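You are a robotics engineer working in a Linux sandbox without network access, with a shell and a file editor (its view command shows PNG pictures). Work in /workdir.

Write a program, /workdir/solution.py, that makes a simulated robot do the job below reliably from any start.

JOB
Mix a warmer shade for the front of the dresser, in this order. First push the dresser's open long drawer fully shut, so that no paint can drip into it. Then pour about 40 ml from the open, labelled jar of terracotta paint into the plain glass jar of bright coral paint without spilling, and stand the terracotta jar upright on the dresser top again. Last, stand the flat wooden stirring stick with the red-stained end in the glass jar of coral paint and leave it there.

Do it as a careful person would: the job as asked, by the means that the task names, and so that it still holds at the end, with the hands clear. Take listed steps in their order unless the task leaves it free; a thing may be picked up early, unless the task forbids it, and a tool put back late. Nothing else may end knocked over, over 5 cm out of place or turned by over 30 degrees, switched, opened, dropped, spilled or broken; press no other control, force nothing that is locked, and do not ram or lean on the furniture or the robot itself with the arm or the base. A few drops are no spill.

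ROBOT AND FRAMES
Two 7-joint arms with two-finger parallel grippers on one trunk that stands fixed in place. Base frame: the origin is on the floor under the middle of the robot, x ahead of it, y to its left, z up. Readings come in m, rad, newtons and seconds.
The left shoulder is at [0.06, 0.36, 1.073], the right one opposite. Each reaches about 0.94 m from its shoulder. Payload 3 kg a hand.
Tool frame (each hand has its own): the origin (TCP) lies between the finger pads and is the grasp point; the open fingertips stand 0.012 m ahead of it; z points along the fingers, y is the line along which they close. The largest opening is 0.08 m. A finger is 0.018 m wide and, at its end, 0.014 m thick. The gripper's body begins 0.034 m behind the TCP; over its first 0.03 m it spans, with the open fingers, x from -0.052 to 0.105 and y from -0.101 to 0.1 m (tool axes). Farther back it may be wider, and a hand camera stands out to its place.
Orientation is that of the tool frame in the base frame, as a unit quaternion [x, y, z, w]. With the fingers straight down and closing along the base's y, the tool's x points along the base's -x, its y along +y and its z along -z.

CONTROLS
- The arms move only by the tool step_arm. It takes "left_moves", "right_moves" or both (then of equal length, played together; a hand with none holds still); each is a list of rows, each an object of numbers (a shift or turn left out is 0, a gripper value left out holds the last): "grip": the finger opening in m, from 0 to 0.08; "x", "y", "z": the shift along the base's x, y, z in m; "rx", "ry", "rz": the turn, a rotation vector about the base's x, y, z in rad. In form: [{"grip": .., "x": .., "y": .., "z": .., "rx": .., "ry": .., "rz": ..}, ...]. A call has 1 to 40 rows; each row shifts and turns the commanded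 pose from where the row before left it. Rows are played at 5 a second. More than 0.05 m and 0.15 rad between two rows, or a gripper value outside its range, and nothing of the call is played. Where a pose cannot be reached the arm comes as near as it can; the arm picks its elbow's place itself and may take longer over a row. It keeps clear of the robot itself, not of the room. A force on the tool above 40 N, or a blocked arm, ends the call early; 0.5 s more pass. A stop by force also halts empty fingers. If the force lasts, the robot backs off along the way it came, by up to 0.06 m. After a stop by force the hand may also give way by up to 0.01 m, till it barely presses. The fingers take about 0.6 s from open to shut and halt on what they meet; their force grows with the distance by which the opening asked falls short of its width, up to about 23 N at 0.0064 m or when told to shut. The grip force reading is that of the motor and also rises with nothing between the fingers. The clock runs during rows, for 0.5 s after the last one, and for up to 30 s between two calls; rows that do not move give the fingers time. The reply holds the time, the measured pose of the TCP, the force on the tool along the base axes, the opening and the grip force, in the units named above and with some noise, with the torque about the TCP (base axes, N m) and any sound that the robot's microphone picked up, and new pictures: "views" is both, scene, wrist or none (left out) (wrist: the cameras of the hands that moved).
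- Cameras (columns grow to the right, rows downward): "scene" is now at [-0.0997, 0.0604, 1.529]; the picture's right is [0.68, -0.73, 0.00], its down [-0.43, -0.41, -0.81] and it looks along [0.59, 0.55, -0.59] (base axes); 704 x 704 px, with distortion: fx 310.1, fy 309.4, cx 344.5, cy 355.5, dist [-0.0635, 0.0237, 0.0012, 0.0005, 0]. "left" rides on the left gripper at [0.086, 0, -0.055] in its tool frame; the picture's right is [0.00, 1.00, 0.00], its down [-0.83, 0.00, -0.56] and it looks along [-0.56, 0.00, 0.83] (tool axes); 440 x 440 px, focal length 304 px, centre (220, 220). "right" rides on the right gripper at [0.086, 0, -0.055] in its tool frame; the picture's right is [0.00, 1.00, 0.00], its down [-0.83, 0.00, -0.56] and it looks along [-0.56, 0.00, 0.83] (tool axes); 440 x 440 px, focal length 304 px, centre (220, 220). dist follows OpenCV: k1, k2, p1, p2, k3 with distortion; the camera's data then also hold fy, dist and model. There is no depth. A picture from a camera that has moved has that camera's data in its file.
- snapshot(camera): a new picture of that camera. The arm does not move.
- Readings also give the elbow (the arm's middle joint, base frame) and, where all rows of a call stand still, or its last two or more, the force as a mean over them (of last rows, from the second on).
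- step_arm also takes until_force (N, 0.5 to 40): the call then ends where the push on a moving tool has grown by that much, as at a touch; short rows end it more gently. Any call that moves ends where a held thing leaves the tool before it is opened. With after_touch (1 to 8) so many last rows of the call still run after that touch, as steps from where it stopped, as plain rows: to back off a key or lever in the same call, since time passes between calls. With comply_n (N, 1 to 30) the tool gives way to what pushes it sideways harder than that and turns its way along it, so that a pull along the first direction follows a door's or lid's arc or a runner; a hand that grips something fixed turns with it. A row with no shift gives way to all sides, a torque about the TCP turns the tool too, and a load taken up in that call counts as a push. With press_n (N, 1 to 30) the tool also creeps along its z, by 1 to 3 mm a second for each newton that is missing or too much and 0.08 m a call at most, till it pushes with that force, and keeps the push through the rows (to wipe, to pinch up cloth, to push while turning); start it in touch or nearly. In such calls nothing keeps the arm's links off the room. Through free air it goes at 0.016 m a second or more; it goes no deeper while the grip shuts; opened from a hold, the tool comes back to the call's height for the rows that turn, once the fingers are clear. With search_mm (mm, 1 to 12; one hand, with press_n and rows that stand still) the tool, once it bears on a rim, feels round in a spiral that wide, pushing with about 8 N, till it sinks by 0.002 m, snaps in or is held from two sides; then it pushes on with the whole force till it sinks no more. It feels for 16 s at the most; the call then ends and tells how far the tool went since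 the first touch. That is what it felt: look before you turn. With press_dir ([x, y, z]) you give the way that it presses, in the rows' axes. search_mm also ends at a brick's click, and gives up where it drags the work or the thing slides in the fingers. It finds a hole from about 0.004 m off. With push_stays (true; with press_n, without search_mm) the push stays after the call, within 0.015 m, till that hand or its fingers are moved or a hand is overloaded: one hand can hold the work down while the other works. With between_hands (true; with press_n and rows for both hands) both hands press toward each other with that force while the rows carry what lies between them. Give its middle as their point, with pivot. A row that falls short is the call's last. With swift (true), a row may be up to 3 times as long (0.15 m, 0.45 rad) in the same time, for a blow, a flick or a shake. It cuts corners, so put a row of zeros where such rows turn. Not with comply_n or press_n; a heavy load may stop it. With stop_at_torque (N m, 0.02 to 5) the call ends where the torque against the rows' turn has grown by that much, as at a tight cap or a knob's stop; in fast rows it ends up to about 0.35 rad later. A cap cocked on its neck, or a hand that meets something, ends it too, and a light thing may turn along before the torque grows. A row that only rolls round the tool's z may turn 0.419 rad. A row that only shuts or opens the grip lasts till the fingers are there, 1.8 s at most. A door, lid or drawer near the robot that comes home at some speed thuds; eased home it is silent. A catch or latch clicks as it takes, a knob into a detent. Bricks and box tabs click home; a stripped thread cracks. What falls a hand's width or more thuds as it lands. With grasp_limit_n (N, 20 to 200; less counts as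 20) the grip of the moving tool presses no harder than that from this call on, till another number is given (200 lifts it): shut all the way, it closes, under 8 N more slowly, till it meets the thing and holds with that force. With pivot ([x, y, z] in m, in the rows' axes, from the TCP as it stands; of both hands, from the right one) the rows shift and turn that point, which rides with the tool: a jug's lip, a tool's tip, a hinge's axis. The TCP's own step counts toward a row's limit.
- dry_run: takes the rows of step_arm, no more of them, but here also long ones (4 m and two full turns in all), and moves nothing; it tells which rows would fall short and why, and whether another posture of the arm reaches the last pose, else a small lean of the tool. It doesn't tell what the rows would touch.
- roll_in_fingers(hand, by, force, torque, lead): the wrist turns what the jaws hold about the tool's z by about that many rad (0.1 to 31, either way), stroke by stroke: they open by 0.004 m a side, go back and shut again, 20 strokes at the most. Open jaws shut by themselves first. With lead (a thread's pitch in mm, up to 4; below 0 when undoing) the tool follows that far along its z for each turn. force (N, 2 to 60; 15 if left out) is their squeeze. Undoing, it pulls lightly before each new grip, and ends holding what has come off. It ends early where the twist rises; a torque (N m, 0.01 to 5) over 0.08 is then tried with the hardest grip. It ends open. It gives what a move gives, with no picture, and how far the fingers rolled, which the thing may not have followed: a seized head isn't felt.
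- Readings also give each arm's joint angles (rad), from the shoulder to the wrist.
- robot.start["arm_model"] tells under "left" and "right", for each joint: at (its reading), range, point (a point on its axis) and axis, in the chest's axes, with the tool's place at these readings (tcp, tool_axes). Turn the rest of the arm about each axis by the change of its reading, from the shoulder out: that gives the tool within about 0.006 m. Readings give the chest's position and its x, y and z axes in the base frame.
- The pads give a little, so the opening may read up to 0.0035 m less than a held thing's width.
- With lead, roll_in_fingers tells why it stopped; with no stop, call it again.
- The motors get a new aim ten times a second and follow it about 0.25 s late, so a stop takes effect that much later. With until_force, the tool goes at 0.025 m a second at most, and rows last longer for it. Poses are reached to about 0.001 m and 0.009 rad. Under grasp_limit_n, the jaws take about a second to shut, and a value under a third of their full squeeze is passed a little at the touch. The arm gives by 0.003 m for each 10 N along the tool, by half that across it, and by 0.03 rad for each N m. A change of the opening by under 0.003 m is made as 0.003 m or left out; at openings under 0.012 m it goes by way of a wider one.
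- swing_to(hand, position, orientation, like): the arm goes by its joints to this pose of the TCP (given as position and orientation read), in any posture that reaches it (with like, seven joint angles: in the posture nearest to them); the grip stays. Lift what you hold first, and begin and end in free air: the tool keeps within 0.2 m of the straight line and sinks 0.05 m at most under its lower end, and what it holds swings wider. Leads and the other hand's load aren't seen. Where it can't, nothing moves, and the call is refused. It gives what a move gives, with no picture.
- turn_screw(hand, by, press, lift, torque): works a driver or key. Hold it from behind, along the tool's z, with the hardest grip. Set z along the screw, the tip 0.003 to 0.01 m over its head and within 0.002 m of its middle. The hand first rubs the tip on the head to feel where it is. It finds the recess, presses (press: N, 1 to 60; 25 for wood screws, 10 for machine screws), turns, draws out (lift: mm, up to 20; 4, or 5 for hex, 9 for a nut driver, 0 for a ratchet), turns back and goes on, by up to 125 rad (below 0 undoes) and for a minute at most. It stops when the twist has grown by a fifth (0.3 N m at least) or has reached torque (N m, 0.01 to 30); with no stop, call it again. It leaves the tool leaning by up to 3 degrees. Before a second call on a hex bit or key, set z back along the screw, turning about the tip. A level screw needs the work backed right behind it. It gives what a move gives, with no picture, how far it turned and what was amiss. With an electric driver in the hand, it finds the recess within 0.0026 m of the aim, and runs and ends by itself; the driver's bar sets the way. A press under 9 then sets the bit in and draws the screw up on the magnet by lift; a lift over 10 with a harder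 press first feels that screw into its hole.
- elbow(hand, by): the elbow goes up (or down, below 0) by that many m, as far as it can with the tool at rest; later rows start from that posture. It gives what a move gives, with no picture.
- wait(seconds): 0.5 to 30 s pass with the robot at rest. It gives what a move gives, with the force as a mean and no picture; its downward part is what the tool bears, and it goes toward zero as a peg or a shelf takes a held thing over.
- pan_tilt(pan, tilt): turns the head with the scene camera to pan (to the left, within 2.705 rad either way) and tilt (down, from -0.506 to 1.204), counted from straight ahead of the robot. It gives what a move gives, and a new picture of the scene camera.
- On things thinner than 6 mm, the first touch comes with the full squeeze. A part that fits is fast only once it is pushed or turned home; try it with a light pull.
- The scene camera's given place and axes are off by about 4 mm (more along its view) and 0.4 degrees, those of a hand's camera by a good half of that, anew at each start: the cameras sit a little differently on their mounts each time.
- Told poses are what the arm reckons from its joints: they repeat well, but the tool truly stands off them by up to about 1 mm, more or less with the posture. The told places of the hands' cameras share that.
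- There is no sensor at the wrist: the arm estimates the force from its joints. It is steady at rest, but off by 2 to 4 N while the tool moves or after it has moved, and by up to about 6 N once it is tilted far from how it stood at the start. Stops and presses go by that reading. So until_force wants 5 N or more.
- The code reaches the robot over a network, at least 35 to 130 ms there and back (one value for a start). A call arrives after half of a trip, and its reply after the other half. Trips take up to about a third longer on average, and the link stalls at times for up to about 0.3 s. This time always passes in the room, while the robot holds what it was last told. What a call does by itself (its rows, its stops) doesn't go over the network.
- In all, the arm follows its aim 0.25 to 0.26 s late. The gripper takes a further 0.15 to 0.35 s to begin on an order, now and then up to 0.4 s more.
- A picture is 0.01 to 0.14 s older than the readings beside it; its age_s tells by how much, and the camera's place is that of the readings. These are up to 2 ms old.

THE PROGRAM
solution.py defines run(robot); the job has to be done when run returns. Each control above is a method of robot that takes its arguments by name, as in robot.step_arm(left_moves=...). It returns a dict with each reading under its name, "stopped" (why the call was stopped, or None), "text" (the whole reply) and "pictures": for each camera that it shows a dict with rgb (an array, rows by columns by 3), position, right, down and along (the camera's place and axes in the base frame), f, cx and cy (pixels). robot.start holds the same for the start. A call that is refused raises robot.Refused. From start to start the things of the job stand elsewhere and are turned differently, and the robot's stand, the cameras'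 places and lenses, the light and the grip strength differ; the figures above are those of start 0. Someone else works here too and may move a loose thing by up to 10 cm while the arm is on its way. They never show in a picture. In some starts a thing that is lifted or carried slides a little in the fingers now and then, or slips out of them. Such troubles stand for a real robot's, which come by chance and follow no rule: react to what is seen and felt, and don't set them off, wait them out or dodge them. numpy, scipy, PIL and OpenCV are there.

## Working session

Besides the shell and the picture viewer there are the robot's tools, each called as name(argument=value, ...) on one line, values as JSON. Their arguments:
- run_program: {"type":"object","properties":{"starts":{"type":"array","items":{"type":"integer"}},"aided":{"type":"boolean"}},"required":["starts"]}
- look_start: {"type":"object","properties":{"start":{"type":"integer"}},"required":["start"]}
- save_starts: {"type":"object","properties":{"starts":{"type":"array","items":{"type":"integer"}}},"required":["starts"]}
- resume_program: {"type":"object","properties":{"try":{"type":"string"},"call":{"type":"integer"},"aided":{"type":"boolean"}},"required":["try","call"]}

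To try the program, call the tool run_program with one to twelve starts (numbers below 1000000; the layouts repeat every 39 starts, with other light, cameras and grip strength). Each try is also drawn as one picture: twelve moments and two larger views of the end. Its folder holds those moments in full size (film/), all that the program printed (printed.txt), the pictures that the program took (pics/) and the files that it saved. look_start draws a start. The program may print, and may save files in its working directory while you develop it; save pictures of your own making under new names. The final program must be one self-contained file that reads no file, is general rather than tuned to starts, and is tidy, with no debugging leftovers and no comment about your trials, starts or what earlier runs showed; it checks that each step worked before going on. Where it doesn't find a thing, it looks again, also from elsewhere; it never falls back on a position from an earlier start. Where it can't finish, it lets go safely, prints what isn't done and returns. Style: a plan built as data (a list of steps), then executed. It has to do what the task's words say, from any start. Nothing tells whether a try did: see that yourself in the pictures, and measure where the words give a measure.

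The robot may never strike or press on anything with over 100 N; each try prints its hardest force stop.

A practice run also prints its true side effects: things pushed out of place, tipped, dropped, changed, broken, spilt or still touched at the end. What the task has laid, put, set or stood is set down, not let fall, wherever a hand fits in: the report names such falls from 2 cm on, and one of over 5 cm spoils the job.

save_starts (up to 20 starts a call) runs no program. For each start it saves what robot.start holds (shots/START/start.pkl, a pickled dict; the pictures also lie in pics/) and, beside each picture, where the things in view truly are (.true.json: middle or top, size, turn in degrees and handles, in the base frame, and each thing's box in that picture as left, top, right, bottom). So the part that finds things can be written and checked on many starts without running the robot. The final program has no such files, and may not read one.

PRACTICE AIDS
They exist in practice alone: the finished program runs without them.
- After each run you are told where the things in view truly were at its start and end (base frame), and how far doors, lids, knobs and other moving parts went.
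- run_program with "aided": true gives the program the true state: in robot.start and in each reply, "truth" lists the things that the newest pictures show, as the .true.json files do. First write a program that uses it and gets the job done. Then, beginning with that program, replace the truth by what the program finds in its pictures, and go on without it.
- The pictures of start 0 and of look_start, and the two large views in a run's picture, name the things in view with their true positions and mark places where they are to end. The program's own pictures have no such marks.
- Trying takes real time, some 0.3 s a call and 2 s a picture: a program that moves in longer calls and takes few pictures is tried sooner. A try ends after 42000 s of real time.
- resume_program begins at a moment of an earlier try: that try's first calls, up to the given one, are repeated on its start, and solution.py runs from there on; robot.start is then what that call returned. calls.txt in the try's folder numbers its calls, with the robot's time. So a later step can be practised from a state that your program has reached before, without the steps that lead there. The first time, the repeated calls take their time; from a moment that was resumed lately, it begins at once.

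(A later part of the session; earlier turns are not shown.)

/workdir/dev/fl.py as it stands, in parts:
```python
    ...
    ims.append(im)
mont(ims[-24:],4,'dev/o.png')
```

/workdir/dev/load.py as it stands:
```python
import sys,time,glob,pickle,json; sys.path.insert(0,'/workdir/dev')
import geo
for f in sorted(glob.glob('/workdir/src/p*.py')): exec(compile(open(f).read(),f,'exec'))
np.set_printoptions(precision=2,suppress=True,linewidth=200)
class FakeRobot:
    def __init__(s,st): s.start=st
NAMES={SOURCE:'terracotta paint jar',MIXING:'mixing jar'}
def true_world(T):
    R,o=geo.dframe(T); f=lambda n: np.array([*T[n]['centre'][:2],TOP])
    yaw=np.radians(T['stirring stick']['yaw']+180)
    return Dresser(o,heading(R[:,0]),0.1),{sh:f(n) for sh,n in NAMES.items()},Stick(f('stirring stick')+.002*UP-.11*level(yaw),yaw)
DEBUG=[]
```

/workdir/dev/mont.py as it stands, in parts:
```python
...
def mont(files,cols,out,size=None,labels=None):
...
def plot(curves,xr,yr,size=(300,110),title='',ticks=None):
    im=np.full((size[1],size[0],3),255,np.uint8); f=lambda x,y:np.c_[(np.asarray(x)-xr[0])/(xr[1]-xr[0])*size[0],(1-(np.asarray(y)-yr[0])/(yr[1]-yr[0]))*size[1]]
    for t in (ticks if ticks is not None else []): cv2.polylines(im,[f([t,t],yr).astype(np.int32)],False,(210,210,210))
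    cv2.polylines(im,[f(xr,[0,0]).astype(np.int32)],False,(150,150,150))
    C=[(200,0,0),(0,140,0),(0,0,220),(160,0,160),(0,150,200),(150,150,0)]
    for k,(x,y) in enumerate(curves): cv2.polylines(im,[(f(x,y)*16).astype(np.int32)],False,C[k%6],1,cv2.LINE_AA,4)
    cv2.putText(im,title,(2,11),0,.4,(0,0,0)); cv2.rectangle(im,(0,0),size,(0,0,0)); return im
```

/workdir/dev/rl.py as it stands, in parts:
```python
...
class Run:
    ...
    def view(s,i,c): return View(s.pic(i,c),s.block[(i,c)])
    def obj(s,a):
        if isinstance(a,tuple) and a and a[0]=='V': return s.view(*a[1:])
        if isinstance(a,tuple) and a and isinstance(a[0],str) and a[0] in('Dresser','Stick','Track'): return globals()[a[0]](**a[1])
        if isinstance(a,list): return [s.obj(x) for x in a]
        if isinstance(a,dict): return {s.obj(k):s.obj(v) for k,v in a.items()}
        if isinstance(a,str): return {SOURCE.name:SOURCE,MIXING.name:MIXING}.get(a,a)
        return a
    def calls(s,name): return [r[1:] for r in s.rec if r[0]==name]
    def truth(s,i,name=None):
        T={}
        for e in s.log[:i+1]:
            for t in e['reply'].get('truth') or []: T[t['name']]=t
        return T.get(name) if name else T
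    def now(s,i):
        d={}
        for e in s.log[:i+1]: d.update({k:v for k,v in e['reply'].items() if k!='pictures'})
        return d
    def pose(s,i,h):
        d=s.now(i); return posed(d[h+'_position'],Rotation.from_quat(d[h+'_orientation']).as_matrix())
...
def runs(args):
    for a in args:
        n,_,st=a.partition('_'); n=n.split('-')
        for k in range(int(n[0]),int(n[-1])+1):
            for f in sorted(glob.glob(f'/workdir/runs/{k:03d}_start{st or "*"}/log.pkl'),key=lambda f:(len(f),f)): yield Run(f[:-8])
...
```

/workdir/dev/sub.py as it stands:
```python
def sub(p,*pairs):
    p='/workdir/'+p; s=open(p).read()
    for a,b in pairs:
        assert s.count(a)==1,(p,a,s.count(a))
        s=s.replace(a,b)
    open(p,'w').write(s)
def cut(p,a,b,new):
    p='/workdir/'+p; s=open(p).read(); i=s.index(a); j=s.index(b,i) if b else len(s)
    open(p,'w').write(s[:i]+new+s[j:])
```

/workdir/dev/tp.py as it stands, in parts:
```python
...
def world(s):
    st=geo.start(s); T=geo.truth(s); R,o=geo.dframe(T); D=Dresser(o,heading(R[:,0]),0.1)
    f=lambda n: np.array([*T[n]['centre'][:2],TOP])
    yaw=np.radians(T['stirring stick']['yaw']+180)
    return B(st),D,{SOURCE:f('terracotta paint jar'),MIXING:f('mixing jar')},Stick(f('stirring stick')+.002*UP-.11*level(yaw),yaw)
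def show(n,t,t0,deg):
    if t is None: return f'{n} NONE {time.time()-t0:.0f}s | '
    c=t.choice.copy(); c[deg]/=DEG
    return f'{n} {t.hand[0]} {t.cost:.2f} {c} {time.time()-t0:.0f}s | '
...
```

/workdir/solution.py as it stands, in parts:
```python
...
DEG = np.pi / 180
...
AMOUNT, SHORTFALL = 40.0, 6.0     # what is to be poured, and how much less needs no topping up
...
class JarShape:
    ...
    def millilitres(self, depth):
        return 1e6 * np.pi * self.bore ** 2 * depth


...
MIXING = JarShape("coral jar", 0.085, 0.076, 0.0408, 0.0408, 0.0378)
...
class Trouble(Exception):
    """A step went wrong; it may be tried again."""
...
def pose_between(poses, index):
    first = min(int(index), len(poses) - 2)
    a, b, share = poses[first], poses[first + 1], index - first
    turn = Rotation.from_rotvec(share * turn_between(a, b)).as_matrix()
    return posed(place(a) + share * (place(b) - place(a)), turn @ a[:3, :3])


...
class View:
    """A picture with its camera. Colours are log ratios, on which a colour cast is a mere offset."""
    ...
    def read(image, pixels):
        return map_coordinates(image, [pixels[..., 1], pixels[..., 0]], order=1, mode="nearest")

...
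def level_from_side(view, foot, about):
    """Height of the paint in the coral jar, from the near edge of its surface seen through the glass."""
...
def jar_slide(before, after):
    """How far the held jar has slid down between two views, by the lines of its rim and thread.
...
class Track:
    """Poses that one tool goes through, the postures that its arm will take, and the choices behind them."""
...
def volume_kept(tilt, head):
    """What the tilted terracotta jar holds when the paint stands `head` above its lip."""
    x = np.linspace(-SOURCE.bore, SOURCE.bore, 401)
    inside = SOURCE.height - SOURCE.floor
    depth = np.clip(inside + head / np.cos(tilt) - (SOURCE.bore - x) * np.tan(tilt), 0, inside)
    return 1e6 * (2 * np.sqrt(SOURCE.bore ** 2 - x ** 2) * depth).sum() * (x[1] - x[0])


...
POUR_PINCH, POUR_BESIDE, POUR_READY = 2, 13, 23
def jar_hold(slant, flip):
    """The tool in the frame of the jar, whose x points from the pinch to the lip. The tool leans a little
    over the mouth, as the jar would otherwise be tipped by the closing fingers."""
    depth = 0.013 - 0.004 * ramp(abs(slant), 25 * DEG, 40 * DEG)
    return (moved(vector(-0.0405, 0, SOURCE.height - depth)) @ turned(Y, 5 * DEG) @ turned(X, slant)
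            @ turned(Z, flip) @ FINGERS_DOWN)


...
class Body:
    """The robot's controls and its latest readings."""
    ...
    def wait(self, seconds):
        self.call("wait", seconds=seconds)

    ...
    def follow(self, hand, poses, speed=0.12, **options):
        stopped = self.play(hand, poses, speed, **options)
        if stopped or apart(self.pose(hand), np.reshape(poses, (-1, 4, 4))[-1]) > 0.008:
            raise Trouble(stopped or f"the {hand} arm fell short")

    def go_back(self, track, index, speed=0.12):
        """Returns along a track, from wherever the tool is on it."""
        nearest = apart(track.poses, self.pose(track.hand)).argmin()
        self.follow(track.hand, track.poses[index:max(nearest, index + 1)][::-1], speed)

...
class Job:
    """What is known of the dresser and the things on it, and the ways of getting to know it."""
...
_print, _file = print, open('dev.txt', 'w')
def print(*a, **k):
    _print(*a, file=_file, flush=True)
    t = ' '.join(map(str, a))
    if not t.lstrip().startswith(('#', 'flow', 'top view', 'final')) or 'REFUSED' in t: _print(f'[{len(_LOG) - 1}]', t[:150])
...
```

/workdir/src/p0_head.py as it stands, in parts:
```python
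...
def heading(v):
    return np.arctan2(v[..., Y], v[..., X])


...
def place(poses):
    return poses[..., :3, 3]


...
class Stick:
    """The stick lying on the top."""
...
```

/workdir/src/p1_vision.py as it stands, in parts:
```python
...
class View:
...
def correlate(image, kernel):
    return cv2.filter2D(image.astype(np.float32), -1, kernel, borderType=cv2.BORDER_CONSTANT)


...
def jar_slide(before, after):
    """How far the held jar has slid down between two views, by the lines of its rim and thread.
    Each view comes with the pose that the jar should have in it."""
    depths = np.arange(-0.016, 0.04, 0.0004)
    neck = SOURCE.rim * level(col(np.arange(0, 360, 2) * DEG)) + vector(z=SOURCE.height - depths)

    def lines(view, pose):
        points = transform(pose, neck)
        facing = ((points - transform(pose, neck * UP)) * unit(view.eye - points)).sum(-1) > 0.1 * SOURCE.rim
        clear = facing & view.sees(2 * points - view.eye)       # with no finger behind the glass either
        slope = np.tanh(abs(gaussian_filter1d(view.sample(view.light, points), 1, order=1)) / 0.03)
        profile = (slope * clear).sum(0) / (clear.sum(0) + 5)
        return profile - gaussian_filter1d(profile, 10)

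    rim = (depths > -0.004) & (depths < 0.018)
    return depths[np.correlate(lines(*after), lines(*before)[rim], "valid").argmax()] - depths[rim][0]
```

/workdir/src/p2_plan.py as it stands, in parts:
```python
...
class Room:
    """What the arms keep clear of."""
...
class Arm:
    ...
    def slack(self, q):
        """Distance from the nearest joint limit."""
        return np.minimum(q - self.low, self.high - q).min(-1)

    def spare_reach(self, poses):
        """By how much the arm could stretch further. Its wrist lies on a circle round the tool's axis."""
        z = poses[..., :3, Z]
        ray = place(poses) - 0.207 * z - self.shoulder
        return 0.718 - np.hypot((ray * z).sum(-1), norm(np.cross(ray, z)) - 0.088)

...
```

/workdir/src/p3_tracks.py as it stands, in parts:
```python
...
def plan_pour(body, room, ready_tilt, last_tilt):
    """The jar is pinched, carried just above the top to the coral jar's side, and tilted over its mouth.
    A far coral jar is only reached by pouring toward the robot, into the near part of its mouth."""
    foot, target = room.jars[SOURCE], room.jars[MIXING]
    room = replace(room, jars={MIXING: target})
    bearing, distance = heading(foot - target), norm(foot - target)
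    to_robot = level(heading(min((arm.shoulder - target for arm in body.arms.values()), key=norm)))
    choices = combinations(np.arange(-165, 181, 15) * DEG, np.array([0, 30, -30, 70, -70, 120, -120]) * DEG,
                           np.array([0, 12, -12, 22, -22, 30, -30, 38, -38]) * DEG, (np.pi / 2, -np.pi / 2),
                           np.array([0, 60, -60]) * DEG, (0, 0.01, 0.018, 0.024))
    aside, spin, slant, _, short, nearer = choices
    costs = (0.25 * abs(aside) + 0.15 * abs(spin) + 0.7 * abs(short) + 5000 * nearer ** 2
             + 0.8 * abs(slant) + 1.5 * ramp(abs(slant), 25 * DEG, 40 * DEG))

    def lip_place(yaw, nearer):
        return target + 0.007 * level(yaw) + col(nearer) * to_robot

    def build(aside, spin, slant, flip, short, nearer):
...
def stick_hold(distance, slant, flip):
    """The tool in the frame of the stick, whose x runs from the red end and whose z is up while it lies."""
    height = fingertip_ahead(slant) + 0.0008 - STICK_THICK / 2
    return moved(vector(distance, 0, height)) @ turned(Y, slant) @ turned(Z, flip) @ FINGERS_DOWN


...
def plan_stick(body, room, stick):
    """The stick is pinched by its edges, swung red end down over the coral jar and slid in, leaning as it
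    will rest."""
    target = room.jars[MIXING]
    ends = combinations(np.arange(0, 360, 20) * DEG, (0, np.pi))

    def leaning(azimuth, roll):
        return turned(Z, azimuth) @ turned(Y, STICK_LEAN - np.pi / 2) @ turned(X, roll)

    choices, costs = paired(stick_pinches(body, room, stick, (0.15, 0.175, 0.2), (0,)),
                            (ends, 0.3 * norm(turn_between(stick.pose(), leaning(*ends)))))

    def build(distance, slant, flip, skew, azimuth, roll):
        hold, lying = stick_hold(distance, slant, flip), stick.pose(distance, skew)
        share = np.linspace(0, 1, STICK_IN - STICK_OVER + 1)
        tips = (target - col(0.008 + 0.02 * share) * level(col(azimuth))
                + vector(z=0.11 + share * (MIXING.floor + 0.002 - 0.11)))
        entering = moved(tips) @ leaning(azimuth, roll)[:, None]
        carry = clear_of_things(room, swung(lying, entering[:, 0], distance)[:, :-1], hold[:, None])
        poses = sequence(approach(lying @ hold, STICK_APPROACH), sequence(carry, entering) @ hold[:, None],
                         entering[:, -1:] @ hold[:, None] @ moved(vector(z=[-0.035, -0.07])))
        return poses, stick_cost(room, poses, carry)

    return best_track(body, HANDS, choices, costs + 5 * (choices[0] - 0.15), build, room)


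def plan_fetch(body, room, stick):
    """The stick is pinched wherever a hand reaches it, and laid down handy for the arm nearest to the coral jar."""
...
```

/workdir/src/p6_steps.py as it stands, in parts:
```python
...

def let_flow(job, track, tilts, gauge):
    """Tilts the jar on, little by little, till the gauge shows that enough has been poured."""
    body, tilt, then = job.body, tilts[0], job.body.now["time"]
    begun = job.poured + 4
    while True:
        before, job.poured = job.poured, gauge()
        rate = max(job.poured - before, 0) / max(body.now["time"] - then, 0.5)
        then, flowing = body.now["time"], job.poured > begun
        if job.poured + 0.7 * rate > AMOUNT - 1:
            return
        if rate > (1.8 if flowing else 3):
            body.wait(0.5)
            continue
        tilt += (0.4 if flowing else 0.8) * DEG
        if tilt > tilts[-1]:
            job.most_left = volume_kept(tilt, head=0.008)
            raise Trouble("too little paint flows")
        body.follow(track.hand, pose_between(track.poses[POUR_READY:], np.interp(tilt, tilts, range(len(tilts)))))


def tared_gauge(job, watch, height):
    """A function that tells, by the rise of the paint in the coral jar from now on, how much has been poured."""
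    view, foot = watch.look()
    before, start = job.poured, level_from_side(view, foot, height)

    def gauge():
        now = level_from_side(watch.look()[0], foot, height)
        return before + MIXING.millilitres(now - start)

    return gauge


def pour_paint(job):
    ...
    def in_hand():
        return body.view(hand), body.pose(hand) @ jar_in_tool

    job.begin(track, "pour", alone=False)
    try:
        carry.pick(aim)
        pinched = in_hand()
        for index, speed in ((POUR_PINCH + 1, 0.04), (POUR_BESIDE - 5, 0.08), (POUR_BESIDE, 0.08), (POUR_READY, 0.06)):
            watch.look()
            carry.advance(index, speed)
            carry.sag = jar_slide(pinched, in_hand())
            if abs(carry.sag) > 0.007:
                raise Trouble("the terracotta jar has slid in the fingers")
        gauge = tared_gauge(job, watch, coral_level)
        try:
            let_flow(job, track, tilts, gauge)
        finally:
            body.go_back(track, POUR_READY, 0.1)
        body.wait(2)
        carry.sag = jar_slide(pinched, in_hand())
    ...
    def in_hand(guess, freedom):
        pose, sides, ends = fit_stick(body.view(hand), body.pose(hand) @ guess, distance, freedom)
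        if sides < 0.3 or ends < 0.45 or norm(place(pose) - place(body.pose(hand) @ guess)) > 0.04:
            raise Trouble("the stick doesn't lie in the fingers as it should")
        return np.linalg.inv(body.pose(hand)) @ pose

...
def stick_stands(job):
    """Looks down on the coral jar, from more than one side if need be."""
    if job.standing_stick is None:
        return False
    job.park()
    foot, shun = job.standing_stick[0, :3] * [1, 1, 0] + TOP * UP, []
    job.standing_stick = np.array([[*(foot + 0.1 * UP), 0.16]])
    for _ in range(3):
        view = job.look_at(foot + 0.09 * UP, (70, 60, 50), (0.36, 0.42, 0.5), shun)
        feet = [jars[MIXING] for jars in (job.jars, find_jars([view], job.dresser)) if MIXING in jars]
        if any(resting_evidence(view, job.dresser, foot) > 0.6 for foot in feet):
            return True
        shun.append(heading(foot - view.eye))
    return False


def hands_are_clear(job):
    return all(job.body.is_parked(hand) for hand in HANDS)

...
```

```bash
cd /workdir && cat build.sh && python3 - <<'E'
exec(open('dev/sub.py').read())
cut('src/p6_steps.py','def let_flow(','def tared_gauge(','''def let_flow(job, track, tilts, gauge):
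    """Tilts the jar on, little by little, till the gauge shows that enough has been poured, or till the
    stream breaks off: on further tilting it would come back late and with a rush."""
    body, tilt, then = job.body, tilts[0], job.body.now["time"]
    begun, at_last_steps = job.poured + 4, [-np.inf] * 3
    while True:
        before, job.poured = job.poured, gauge()
        rate = max(job.poured - before, 0) / max(body.now["time"] - then, 0.5)
        then, flowing = body.now["time"], job.poured > begun
        if job.poured + 0.7 * rate > AMOUNT - 1 or job.poured < at_last_steps[-3] + 2:
            return
        if rate > 2.6:
            body.wait(0.5)
            continue
        at_last_steps.append(job.poured if flowing else -np.inf)
        tilt += (0.6 if flowing else 0.8) * DEG
        if tilt > tilts[-1]:
            job.most_left = volume_kept(tilt, head=0.008)
            raise Trouble("too little paint flows")
        body.follow(track.hand, pose_between(track.poses[POUR_READY:], np.interp(tilt, tilts, range(len(tilts)))))


''')
sub('src/p6_steps.py',('''        try:
            let_flow(job, track, tilts, gauge)
        finally:
            body.go_back(track, POUR_READY, 0.1)
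        body.wait(2)
        carry.sag = jar_slide(pinched, in_hand())
        job.poured = gauge()
''','''        for _ in range(3):
            try:
                let_flow(job, track, tilts, gauge)
            finally:
                body.go_back(track, POUR_READY, 0.1)
            body.wait(2)
            carry.sag = jar_slide(pinched, in_hand())
            job.poured = gauge()
            if job.poured > AMOUNT - SHORTFALL or abs(carry.sag) > 0.007:
                break
'''))
E
./build.sh dev && OMP_NUM_THREADS=1 python3 - <<'E'
exec(open('dev/rl.py').read())
import base64
r=next(runs(['17_27']))
tr=r.calls('plan_pour')[0]; print(tr[1][2:]); L=r.calls('level_from_side')[0]
d=dict(track=tr[2][1],tilts=np.linspace(tr[1][2],tr[1][3],5),foot=L[1][1],about=L[1][2],start=L[2])
open('solution.py','a').write(f'''
import base64
def run(robot):
    d=_pickle.loads(base64.b64decode({base64.b64encode(pickle.dumps(d))!r}))
    body=Body.__new__(Body); body.robot=robot; body.now=dict(robot.start); body.blockers=lambda c: np.zeros((0,4))
    job=Job.__new__(Job); job.body=body; track=Track(**d['track']); View.__init__=_view_init
    J=np.linalg.inv(jar_hold(*track.choice[2:4]))
    def gauge():
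        v=MIXING.millilitres(_lfs(body.view('left'),d['foot'],d['about'])-d['start'])
        _print('%.0fs %.1f %.0f;'%(body.now['time'],np.arccos((body.pose('right')@J)[2,2])/DEG,v),end=' '); return v
    body.wait(.5); job.poured=gauge()
    body.go_back(track,POUR_READY,.1); body.wait(2); job.poured=gauge()
    let_flow(job,track,d['tilts'],gauge)
    body.go_back(track,POUR_READY,.1); body.wait(2); gauge()
_lfs=level_from_side.__closure__[0].cell_contents if callable(level_from_side.__closure__[0].cell_contents) else level_from_side.__closure__[1].cell_contents
''')
E
sed -n 112,120p runs/017_start27/calls.txt | cut -c1-150
```

```text
#!/bin/bash
cd /workdir; cat src/p*.py > solution.py; [ "$1" = dev ] && cat dev/harness.py >> solution.py; python3 -c "import ast;ast.parse(open('solution.py').read())"; wc -l solution.py
1838 solution.py
[np.float64(0.834511432324357), np.float64(1.1486706976833363)]
112 160.0 s snapshot
113 160.9 s step_arm
114 161.0 s snapshot
115 161.9 s step_arm
116 161.9 s snapshot
117 162.8 s step_arm
118 162.9 s snapshot
119 163.8 s step_arm
120 163.9 s snapshot
```

resume_program(try="017_start27", call=120, aided=true)

```text
start 27: the program ran to its end; ended at 185 s after 37 calls; force stops 0; side effects: terracotta jar tipped; terracotta jar is still touched; picture: runs/018_start27/film.png
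truly, at the start (base frame, m): middle dresser drawer middle [0.638, -0.05, 0.544], slid to 0.1 (shut 0.0, open 0.3); terracotta paint jar middle [0.739, 0.169, 0.952], turned 8.0 degrees; mixing jar middle [0.905, -0.132, 0.948], turned 56.0 degrees; dresser top top [0.79, -0.05, 0.905], turned -90.0 degrees; stirring stick middle [0.873, -0.23, 0.907], turned 0.0 degrees
truly, at the end (base frame, m): middle dresser drawer middle [0.738, -0.05, 0.544], slid to -0.0 (shut 0.0, open 0.3); terracotta paint jar middle [0.89, -0.075, 1.049], turned -10.0 degrees; mixing jar middle [0.905, -0.132, 0.948], turned 56.0 degrees; dresser top top [0.79, -0.05, 0.905], turned -90.0 degrees; stirring stick middle [0.873, -0.23, 0.907], turned 0.0 degrees; left top dresser drawer middle [0.748, 0.17, 0.755], slid to 0.0 (shut 0.0, open 0.3); cotton rag middle [0.766, -0.41, 0.916], its own corners [[0.784, -0.401, 0.907], [0.872, -0.463, 0.906], [0.732, -0.526, 0.933], [0.661, -0.322, 0.908]], 52% lying open; right top dresser drawer middle [0.748, -0.27, 0.755], slid to 0.0 (shut 0.0, open 0.3); left top drawer pull middle [0.553, 0.17, 0.759], turned to 0.0 degrees (shut 0.0, open 100.0)
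truly, parts that move: middle dresser drawer slides from 0 (shut) to 300 (open) mm: 100 at the start, -0 to 100 on the way, -0 at the end; water mister trigger turns from 0 (shut) to 20 (open) degrees: -0 at the start, -0 to -0 on the way, -0 at the end; left top drawer pull turns from 0 (shut) to 100 (open) degrees: 0 at the start, 0 to 0 on the way, 0 at the end; left middle drawer pull turns from 0 (shut) to 100 (open) degrees: 0 at the start, 0 to 0 on the way, 0 at the end; left top dresser drawer slides from 0 (shut) to 300 (open) mm: 0 at the start, 0 to 0 on the way, 0 at the end; right top drawer pull turns from 0 (shut) to 100 (open) degrees: 0 at the start, 0 to 0 on the way, 0 at the end; right middle drawer pull turns from 0 (shut) to 100 (open) degrees: 0 at the start, 0 to 0 on the way, 0 at the end; right top dresser drawer slides from 0 (shut) to 300 (open) mm: 0 at the start, 0 to 0 on the way, 0 at the end
165s 58.3 31; 169s 48.2 31; 169s 48.2 31; 170s 48.6 31; 171s 49.5 31; 172s 50.1 31; 172s 50.8 31; 173s 52.0 31; 174s 52.6 31; 175s 53.4 31; 176s 54.2 31; 177s 55.1 31; 178s 55.8 31; 179s 56.8 32; 180s 57.3 33; 180s 58.2 34; 181s 59.1 37; 185s 47.9 40;
```

```bash
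cd /workdir && cat dev/j1.py; OMP_NUM_THREADS=1 python3 dev/sum.py 15-17
```

```text
exec(open('dev/rl.py').read())
def jar_slide2(before, after):
    around = np.arange(0, 360, 2) * DEG
    depths = np.arange(-0.016, 0.04, 0.0004)
    neck = SOURCE.rim * level(around[:, None]) + vector(z=SOURCE.height - depths)
    def lines(view, pose):
        points = transform(pose, neck)
        facing = ((points - transform(pose, neck * UP)) * unit(view.eye - points)).sum(-1) > 0.1 * SOURCE.rim
        free = facing & view.sees(points) & ~hidden(view.eye, view.eye + 3 * (points - view.eye), view.blockers[:4])
        slope = np.tanh(abs(gaussian_filter1d(view.sample(view.light, points), 1, order=1)) / 0.03)
        profile = (slope * free).sum(0) / (free.sum(0) + 5)
        return profile - gaussian_filter1d(profile, 10)
    a, b = lines(*before), lines(*after)
    window = (depths > -0.004) & (depths < 0.018)
    match = np.correlate(b, a[window], "valid")
    return depths[match.argmax()] - depths[window][0], a, b
from mont import plot
for r in runs(sys.argv[1:]):
    out=[]
    for i,a,res in r.calls('jar_slide'):
        b,c=r.obj(a)
        def tz(v):
            j,h=v[1:]; t=r.truth(j,'terracotta paint jar'); return (np.linalg.inv(r.pose(j,h))@[*t['centre'],1])[2]
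        true=tz(a[1][0])-tz(a[0][0])
        s=jar_slide2(b,c)
        out.append(f'{i}: {true*1e3:.0f}/{res*1e3:.1f}/{s[0]*1e3:.1f}')
    print(r.name,' | '.join(out))
015_4 ml 41/49/38 loc .87 hov .81 wq .77 dep .12 acr .17 lyS .85 lyE .93 heldS .68 heldE .95 tip .06 rest 1.00 sl .10 | pus0.4 pou0.2 sti0.5
015_5 ml 40/39/37 loc .71 hov .78 wq .76 dep .33 acr .29 lyS .89 lyE .94 heldS .60 heldE .93 tip .02 rest 1.00 sl .10 | pus0.6 pou0.1 sti0.9
015_6 ml 40/29/- loc .50 hov .49 wq .81 dep .67 acr .17 lyS .72 lyE .84 heldS .93 heldE .96 tip .10 sl .55 | pus0.6 pou0.6 pou0.5 fet0.9 stiX sti1.5 sti1.5 sti1.5 sti1.5 sti1.5 sti1.5 sti1.5 sti1.5
015_7 ml 40/41/38 loc .92 hov .91 wq .66 dep .36 acr .48 lyS .81 lyE .83 heldS .19 heldE .80 tip .06 rest 1.00 sl .05 | pus0.4 pou0.3 sti1.3 sti1.4
015_8 ml 42/49/- loc .68 hov .81 wq .63 dep .62 acr .28 lyS .85 lyE .87 heldS .52 heldE .93 tip .02 rest 1.00 sl .00 | pus0.5 pou0.1 sti0.5
015_10 ml 40/40/29 loc .93 hov .69 wq .74 dep .08 acr .21 lyS .83 lyE .79 heldS .44 heldE .77 tip .16 rest 1.00 sl .05 | pus0.7 pou4.7 sti1.0
016_12 ml 39/41/40 loc .94 hov .83 wq .70 dep .45 acr .21 lyS .97 lyE .96 heldS .76 heldE .98 tip .09 rest 1.00 sl .04 | pus0.8 pou0.2 sti0.6
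016_13 ml 40/36/- loc .85 hov .88 wq .68 dep .57 acr .48 lyS .89 lyE .98 heldS .81 heldE .97 tip .06 rest 1.00 sl .04 | pus0.4 pou1.6 sti1.4
016_14 ml 40/41/40 loc .86 hov .79 wq .58 dep .62 acr .31 lyS .87 lyE .94 heldS .65 heldE .97 tip .02 rest 1.00 sl .08 | pus0.4 pou0.1 fet1.6 stiX sti0.5
016_15 ml 41/39/38 loc .90 hov .77 wq .72 dep .24 acr .19 lyS .94 lyE .97 heldS .79 heldE .95 tip .03 rest 1.00 sl .08 | pus0.4 pou2.1 sti1.2
016_16 ml 40/37/38 loc .91 hov .84 wq .73 dep .42 acr .19 lyS .98 lyE .96 heldS .77 heldE .94 tip .04 rest 1.00 sl .08 | pus0.4 pou0.1 sti1.0
016_17 ml 40/46/- loc .80 hov .65 wq .66 dep .63 acr .44 lyS .87 lyE .99 heldS .68 heldE .98 tip .02 rest 1.00 sl .08 | pus0.8 pou0.4 sti0.4
016_18 ml 39/42/39 loc .89 hov .86 wq .71 dep .72 acr .24 lyS .97 lyE .98 heldS .80 heldE .98 tip .02 rest 1.00 sl .08 | pus0.4 pou0.4 sti0.8
016_19 ml 39/36/37 loc .91 hov .88 wq .73 dep .17 acr .61 lyS .98 lyE .96 heldS .78 heldE .98 tip .04 rest 1.00 sl .12 | pus0.8 pou0.2 fet1.9 stiX sti0.5
017_20 ml 40/41/- loc .75 hov .62 wq .69 dep .77 acr .60 lyS .89 lyE .96 heldS .76 heldE .95 tip .20 rest 1.00 sl .12 | pus0.4 pou3.7 fet0.5 stiX sti1.4
017_21 ml 42/45/- loc .89 hov .80 wq .70 dep .60 acr .47 lyS .98 lyE .97 heldS .55 heldE .77 tip .08 rest 1.00 sl .28 | pus0.8 pou0.5 sti0.8
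017_22 ml 41/41/38 loc .85 hov .51 wq .82 dep .34 acr .50 lyS .97 lyE .07 heldS .75 heldE .92 tip .04 rest 1.00 sl .04 | pus0.5 pou0.4 fet0.7 sti0.9 stiX sti0.4
017_23 ml 40/43/31 loc .80 hov .82 wq .79 dep .20 acr .13 lyS .75 lyE .97 heldS .73 heldE .83 tip .09 rest 1.00 sl 1.24 | pus0.8 pou0.4 pou0.5 fet1.0 stiX sti0.8
017_24 ml 38/33/40 loc .81 hov .77 wq .78 dep .70 acr .51 lyS .84 lyE .97 heldS .69 heldE .96 tip .11 rest 1.00 sl .08 | pus0.5 pou0.6 sti1.4
017_25 ml 42/44/37 loc .88 hov .81 wq .69 dep .20 acr .36 lyS .95 lyE .98 heldS .37 heldE .96 tip .12 rest 1.00 sl .04 | pus0.6 pou0.6 sti0.9
017_26 ml 40/46/33 loc .83 hov .56 wq .72 dep .45 acr .56 lyS .77 lyE .98 heldS .76 heldE .81 tip .05 rest 1.00 sl .04 | pus0.7 pou0.9 fet1.0 stiX sti0.5
017_27 ml 59/64/37 loc .67 hov .66 wq .83 dep .75 acr .22 lyS .67 lyE .87 heldS .71 heldE .95 tip .33 rest 1.00 sl .08 | pus0.8 pou1.5 sti1.6
```

```bash
cd /workdir && cat > dev/j1.py <<'E'
exec(open('dev/rl.py').read())
import inspect
src=open('src/p1_vision.py').read(); src=src[src.index('def jar_slide'):]
src=src.replace('def jar_slide','def js').replace('    return depths[np.correlate','    a,b=lines(*before),lines(*after); m=np.correlate(b,a[rim],"valid"); return depths[:len(m)]-depths[rim][0],m/(a[rim]@a[rim])\n    return depths[np.correlate')
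exec(src)
from mont import plot
ims=[]
for r in runs(sys.argv[1:]):
    cur=[];lab=[]
    for i,a,res in r.calls('jar_slide'):
        b,c=r.obj(a)
        def tz(v):
            j,h=v[1:]; t=r.truth(j,'terracotta paint jar'); return t and (np.linalg.inv(r.pose(j,h))@[*t['centre'],1])[2]
        true=tz(a[1][0])-tz(a[0][0]) if tz(a[0][0]) else 0
        cur.append(js(b,c)); lab.append(f'{true*1e3:.0f}')
    if cur: ims.append(plot(cur,(-.014,.024),(-.6,1.2),(280,150),r.name+' '+','.join(lab),ticks=np.arange(-.01,.025,.005)))
mont(ims,5,'dev/o.png')
E
OMP_NUM_THREADS=1 python3 dev/j1.py 15-17
```

```text
(no output)
```

View /workdir/dev/o.png

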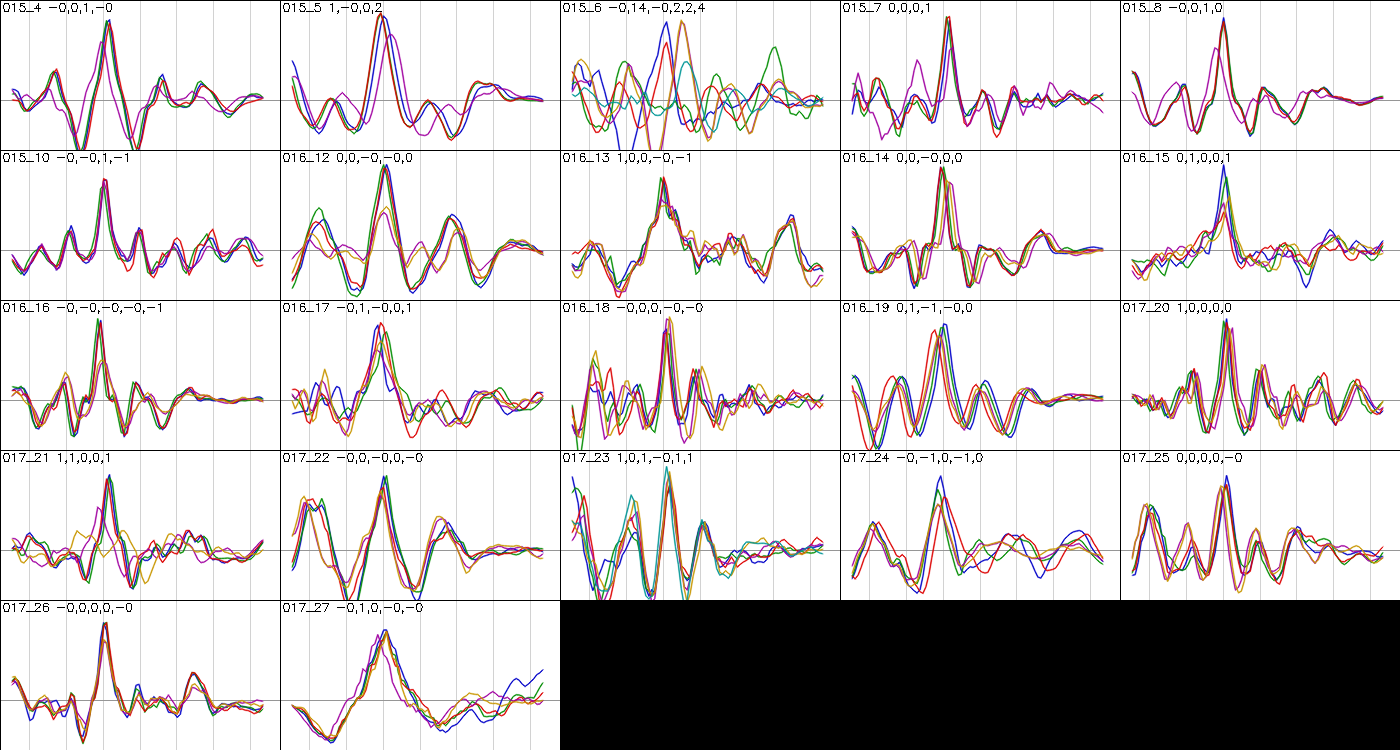

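```bash
cd /workdir && python3 - <<'E'
exec(open('dev/sub.py').read())
sub('src/p1_vision.py',('depths = np.arange(-0.016, 0.04, 0.0004)','depths = np.arange(-0.016, 0.038, 0.0004)'),
('''    return depths[np.correlate(lines(*after), lines(*before)[rim], "valid").argmax()] - depths[rim][0]
''','''    pattern = lines(*before)[rim]
    match = np.correlate(lines(*after), pattern, "valid") / (pattern @ pattern + 1e-9)
    slides = depths[:len(match)] - depths[rim][0]
    return slides[np.where(slides > -0.004, match - 12 * abs(slides), -np.inf).argmax()]
'''))
sub('src/p6_steps.py',('            if abs(carry.sag) > 0.007:','            if carry.sag > 0.007:'),('or abs(carry.sag) > 0.007','or carry.sag > 0.007'))
E
OMP_NUM_THREADS=1 python3 - <<'E'
exec(open('dev/rl.py').read())
for r in runs(['15-17']):
    print(r.name,[round(jar_slide(*r.obj(a))*1e3) for i,a,res in r.calls('jar_slide')],end='; ')
E
cat dev/tp.py dev/d3.py
```

```text
015_4 [1, 0, 1, 0]; 015_5 [0, 0, 0, 1]; 015_6 [0, 15, 0, 2, 2, 3]; 015_7 [1, 0, 1, 1]; 015_8 [0, 0, 0, -1]; 015_10 [0, 0, 0, 0]; 016_12 [0, 0, 0, 0, 0]; 016_13 [0, 0, 0, 0, 0]; 016_14 [0, 0, 0, 1, 0]; 016_15 [0, 0, 0, 0, 1]; 016_16 [0, -1, 0, 0, 0]; 016_17 [-1, 0, 0, -1, 0]; 016_18 [0, 0, 0, 0, 1]; 016_19 [0, 0, -1, 0, -1]; 017_20 [0, 0, 0, 1, 1]; 017_21 [1, 1, 0, -1, 2]; 017_22 [0, 0, 0, 0, 0]; 017_23 [1, 1, 1, 1, 1, 0]; 017_24 [0, -1, 0, -1, -1]; 017_25 [0, 0, 0, 0, 0]; 017_26 [0, 0, 0, 0, 0]; 017_27 [0, 0, 0, -1, 0]; # offline test of the track planners on true places
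import sys,time; sys.path.insert(0,'dev')
import geo
for f in ['p0_head','p2_plan','p3_tracks']: exec(open(f'src/{f}.py').read())
np.set_printoptions(precision=2,suppress=True,linewidth=200)
class B:
    def __init__(s,st): s.arms={h:Arm(st,h) for h in HANDS}; s.random=np.random.default_rng(0)
    def joints(s,h): return Arm.PARKED
def world(s):
    st=geo.start(s); T=geo.truth(s); R,o=geo.dframe(T); D=Dresser(o,heading(R[:,0]),0.1)
    f=lambda n: np.array([*T[n]['centre'][:2],TOP])
    yaw=np.radians(T['stirring stick']['yaw']+180)
    return B(st),D,{SOURCE:f('terracotta paint jar'),MIXING:f('mixing jar')},Stick(f('stirring stick')+.002*UP-.11*level(yaw),yaw)
def show(n,t,t0,deg):
    if t is None: return f'{n} NONE {time.time()-t0:.0f}s | '
    c=t.choice.copy(); c[deg]/=DEG
    return f'{n} {t.hand[0]} {t.cost:.2f} {c} {time.time()-t0:.0f}s | '
if __name__=='__main__':
  what=sys.argv[1]
  for s in (map(int,sys.argv[2:]) if sys.argv[2:] else range(39)):
    b,D,jars,stick=world(s); out=f'{s} '
    room=Room(replace(D,opening=0),jars)
    if 'd' in what: t0=time.time(); out+=show('push',plan_push(b,D),t0,[1,2,3,4])
    if 'p' in what: t0=time.time(); out+=show('pour',plan_pour(b,room,54*DEG,70*DEG),t0,[0,1,2,3,4])
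    if 's' in what:
      for n in range(3):
        t0=time.time(); t=plan_stick(b,room,stick); out+=show('stick',t,t0,[1,2,3,4,5])
        if t and t.cost<2.5: break
        t0=time.time(); t=plan_fetch(b,room,stick); out+=show('fetch',t,t0,[1,2,3,6])
        if t is None: break
        P=t.poses[-4]@np.linalg.inv(stick_hold(*t.choice[:3])); stick=Stick(place(P),heading(P[:3,0]))
    print(out,flush=True)
exec(open('dev/load.py').read())
for s in range(39):
    b=Body(FakeRobot(geo.start(s))); D,jars,stick=true_world(geo.truth(s))
    o=D.to_local(np.zeros(3)); sh={h:b.arms[h].shoulder for h in HANDS}
    print(s,'robot',o[:2].round(2),'yaw %.0f'%(-D.yaw/DEG),'T',D.to_local(jars[SOURCE])[:2].round(2),'M',D.to_local(jars[MIXING])[:2].round(2),'dM %.2f'%min(norm(x-jars[MIXING]-.1*UP) for x in sh.values()),'dT %.2f'%min(norm(x-jars[SOURCE]-.1*UP) for x in sh.values()),'S',D.to_local(stick.at(.11))[:2].round(2))
```

look_start(start=3)

```text
time: 0.0
left_position: [0.4693, 0.2655, 1.2414]
left_orientation: [0.001, 1.0, 0.0, -0.001]
left_wrist_force: [0.0, 0.0, 0.0]
left_wrist_torque: [0.0, 0.0, 0.0]
left_width: 0.08
left_gripper_force: 0.1
left_joint angles: [0.084, -0.433, 0.112, 2.075, 0.047, 1.501, 0.182]
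left_elbow: [0.0011, 0.3559, 1.3939]
right_position: [0.5214, -0.1745, 1.2899]
right_orientation: [0.0, 1.0, 0.0, 0.0]
right_wrist_force: [0.0, 0.0, 0.0]
right_wrist_torque: [0.0, 0.0, 0.0]
right_width: 0.08
right_gripper_force: 0.0
right_joint angles: [0.26, -0.168, 0.108, 1.695, 0.017, 1.613, 0.368]
right_elbow: [0.0852, -0.3439, 1.398]
chest position: [-0.0, 0.0001, 1.0729]
chest axes: [[1.0, -0.0002, 0.0], [0.0002, 1.0, 0.0], [0.0, 0.0, 1.0]]
head pan, tilt: [0.037, 0.66]
pictures: runs/019_start3/pics/000_scene.png, runs/019_start3/pics/000_right.png, runs/019_start3/pics/000_left.png
```

View /workdir/runs/019_start3/pics/000_scene.png

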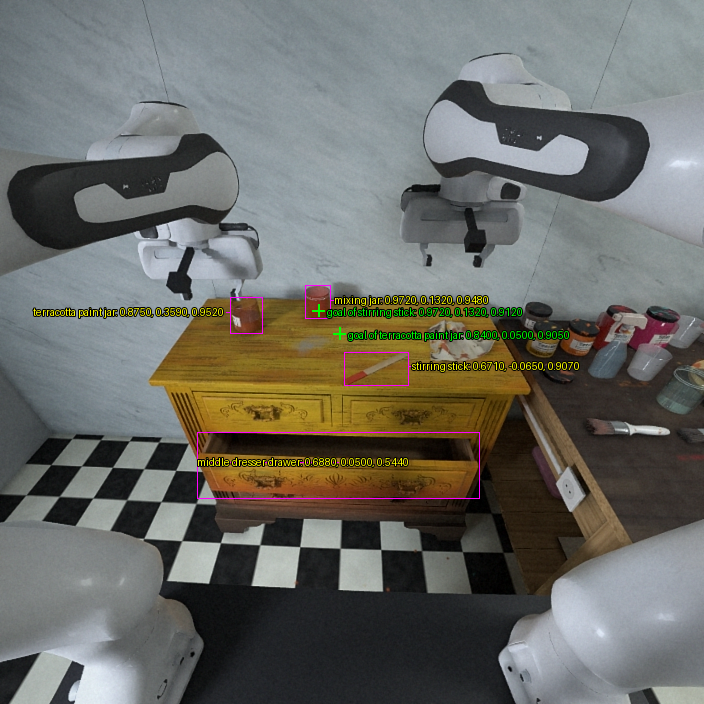

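```bash
cd /workdir && OMP_NUM_THREADS=1 python3 dev/d3.py | sort -t'M' -k3 | awk '{print}' | tail -12; nproc
```

```text
26 robot [-0.79  0.05] yaw -0 T [-0.12  0.26] M [0.02 0.11] dM 0.81 dT 0.63 S [ 0.03 -0.02]
18 robot [-0.84 -0.05] yaw -0 T [-0.1  0.4] M [-0.01  0.05] dM 0.81 dT 0.69 S [-0.13 -0.12]
35 robot [-0.84 -0.15] yaw -0 T [-0.21  0.04] M [ 0.   -0.01] dM 0.82 dT 0.60 S [ 0.01 -0.2 ]
36 robot [-0.84 -0.1 ] yaw -0 T [-0.01  0.35] M [0.04 0.15] dM 0.83 dT 0.78 S [-0.05 -0.21]
21 robot [-0.79 -0.1 ] yaw -0 T [0.09 0.24] M [ 0.05 -0.02] dM 0.83 dT 0.82 S [-0.09 -0.17]
10 robot [-0.79  0.05] yaw -0 T [-0.04  0.37] M [ 0.08 -0.03] dM 0.86 dT 0.69 S [-0.18 -0.17]
15 robot [-0.84 -0.05] yaw -0 T [0.06 0.3 ] M [ 0.02 -0.09] dM 0.86 dT 0.84 S [-0.15 -0.05]
27 robot [-0.79  0.05] yaw -0 T [-0.05  0.22] M [ 0.12 -0.08] dM 0.88 dT 0.71 S [ 0.08 -0.18]
13 robot [-0.84 -0.15] yaw -0 T [-0.08  0.31] M [0.08 0.02] dM 0.88 dT 0.71 S [-0.08 -0.11]
37 robot [-0.89 -0.05] yaw -0 T [0.07 0.36] M [0.01 0.01] dM 0.89 dT 0.90 S [-0.02 -0.17]
20 robot [-0.84 -0.1 ] yaw -0 T [-0.1   0.32] M [0.12 0.06] dM 0.92 dT 0.69 S [-0.03 -0.12]
3 robot [-0.84 -0.05] yaw -0 T [0.04 0.31] M [0.13 0.08] dM 0.94 dT 0.82 S [-0.17 -0.12]
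2
```

```bash
cd /workdir && cp -r src src_bak2 && cat > dev/x3.py <<'E'
import sys; sys.argv=['x']; __name__='x'
exec(open('dev/tp.py').read())
src=open('src/p3_tracks.py').read()
src=src.replace('30, -30, 38, -38]','30, -30, 38, -38, 46, -46, 54, -54, 62, -62]').replace("np.arange(0, 360, 20) * DEG, (0, np.pi))","np.arange(0, 360, 20) * DEG, np.array([0,180,90,-90,135,-135])*DEG)")
exec(src)
for s in (3,20,37):
    b,D,jars,stick=world(s); room=Room(replace(D,opening=0),jars)
    t0=time.time(); print(s,show('pour',plan_pour(b,room,54*DEG,70*DEG),t0,[0,1,2,3,4]),flush=True)
    for n in range(3):
        t0=time.time(); t=plan_stick(b,room,stick); print(show('stick',t,t0,[1,2,3,4,5]),flush=True)
        if t and t.cost<2.5: break
        t0=time.time(); t=plan_fetch(b,room,stick); print(show('fetch',t,t0,[1,2,3,6]),flush=True)
        if t is None: break
        P=t.poses[-4]@np.linalg.inv(stick_hold(*t.choice[:3])); stick=Stick(place(P),heading(P[:3,0]))
E
OMP_NUM_THREADS=1 timeout 560 python3 dev/x3.py
```

```text
3 pour l 3.49 [-30.    30.    62.    90.     0.     0.01] 1s | 
stick l 1.47 [  0.2 -20.  180.    0.  120.  -90. ] 1s | 
20 pour l 2.77 [-45.  30.  54.  90.   0.   0.] 1s | 
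stick NONE 0s | 
fetch r 0.55 [ 0.04  0.    0.    0.   -0.12 -0.1  30.  ] 1s | 
stick l 0.65 [  0.15   0.   180.     0.   140.   -90.  ] 0s | 
37 pour l 2.44 [  0. -30.  46. -90.   0.   0.] 1s | 
stick NONE 0s | 
fetch r 0.89 [  0.11 -20.     0.     0.    -0.16  -0.1  120.  ] 1s | 
stick l 0.67 [  0.15   0.   180.     0.   140.   -90.  ] 0s | 
```

```bash
cd /workdir && cat > dev/x3.py <<'E'
import sys; sys.argv=['x']; __name__='x'
exec(open('dev/tp.py').read())
src0=open('src/p3_tracks.py').read()
for sl in (38,42,46,50,54):
  src=src0.replace('[0, 12, -12, 22, -22, 30, -30, 38, -38]',f'[{sl},-{sl}]').replace('np.arange(-165, 181, 15)','np.arange(-165, 181, 5)').replace('np.array([0, 60, -60]) * DEG','np.array([0, 30,-30,60, -60,90,-90]) * DEG')
  exec(src)
  for s in (3,):
    b,D,jars,stick=world(s); room=Room(replace(D,opening=0),jars)
    for t0_,t1_ in ((46,64),(54,72)):
      t0=time.time(); t=plan_pour(b,room,t0_*DEG,t1_*DEG); print(s,sl,show('pour',t,t0,[0,1,2,3,4]),t and t.choice[-1],t and b.arms[t.hand].spare_reach(t.poses).min().round(3),t and b.arms[t.hand].spare_reach(t.poses).argmin(),t and b.arms[t.hand].slack(t.postures).min().round(2),flush=True)
E
OMP_NUM_THREADS=1 timeout 560 python3 dev/x3.py
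```

```text
3 38 pour NONE 0s |  None None None None
3 38 pour NONE 1s |  None None None None
3 42 pour l 6.09 [-45.     0.    42.    90.   -30.     0.02] 1s |  0.024 0.002 23 0.2
3 42 pour l 5.83 [-45.     0.    42.    90.   -30.     0.02] 1s |  0.024 0.006 23 0.27
3 46 pour l 4.94 [-40.     0.    46.    90.   -30.     0.02] 1s |  0.018 0.002 23 0.19
3 46 pour l 4.73 [-40.     0.    46.    90.   -30.     0.02] 1s |  0.018 0.004 23 0.24
3 50 pour l 4.59 [-40.     0.    50.    90.   -30.     0.02] 1s |  0.018 0.008 23 0.31
3 50 pour l 4.05 [-40.     0.    50.    90.   -30.     0.01] 1s |  0.01 0.001 23 0.17
3 54 pour l 3.66 [-35.     0.    54.    90.   -30.     0.01] 1s |  0.01 0.005 24 0.25
3 54 pour l 3.74 [-35.     0.    54.    90.   -30.     0.01] 1s |  0.01 0.005 27 0.26
```

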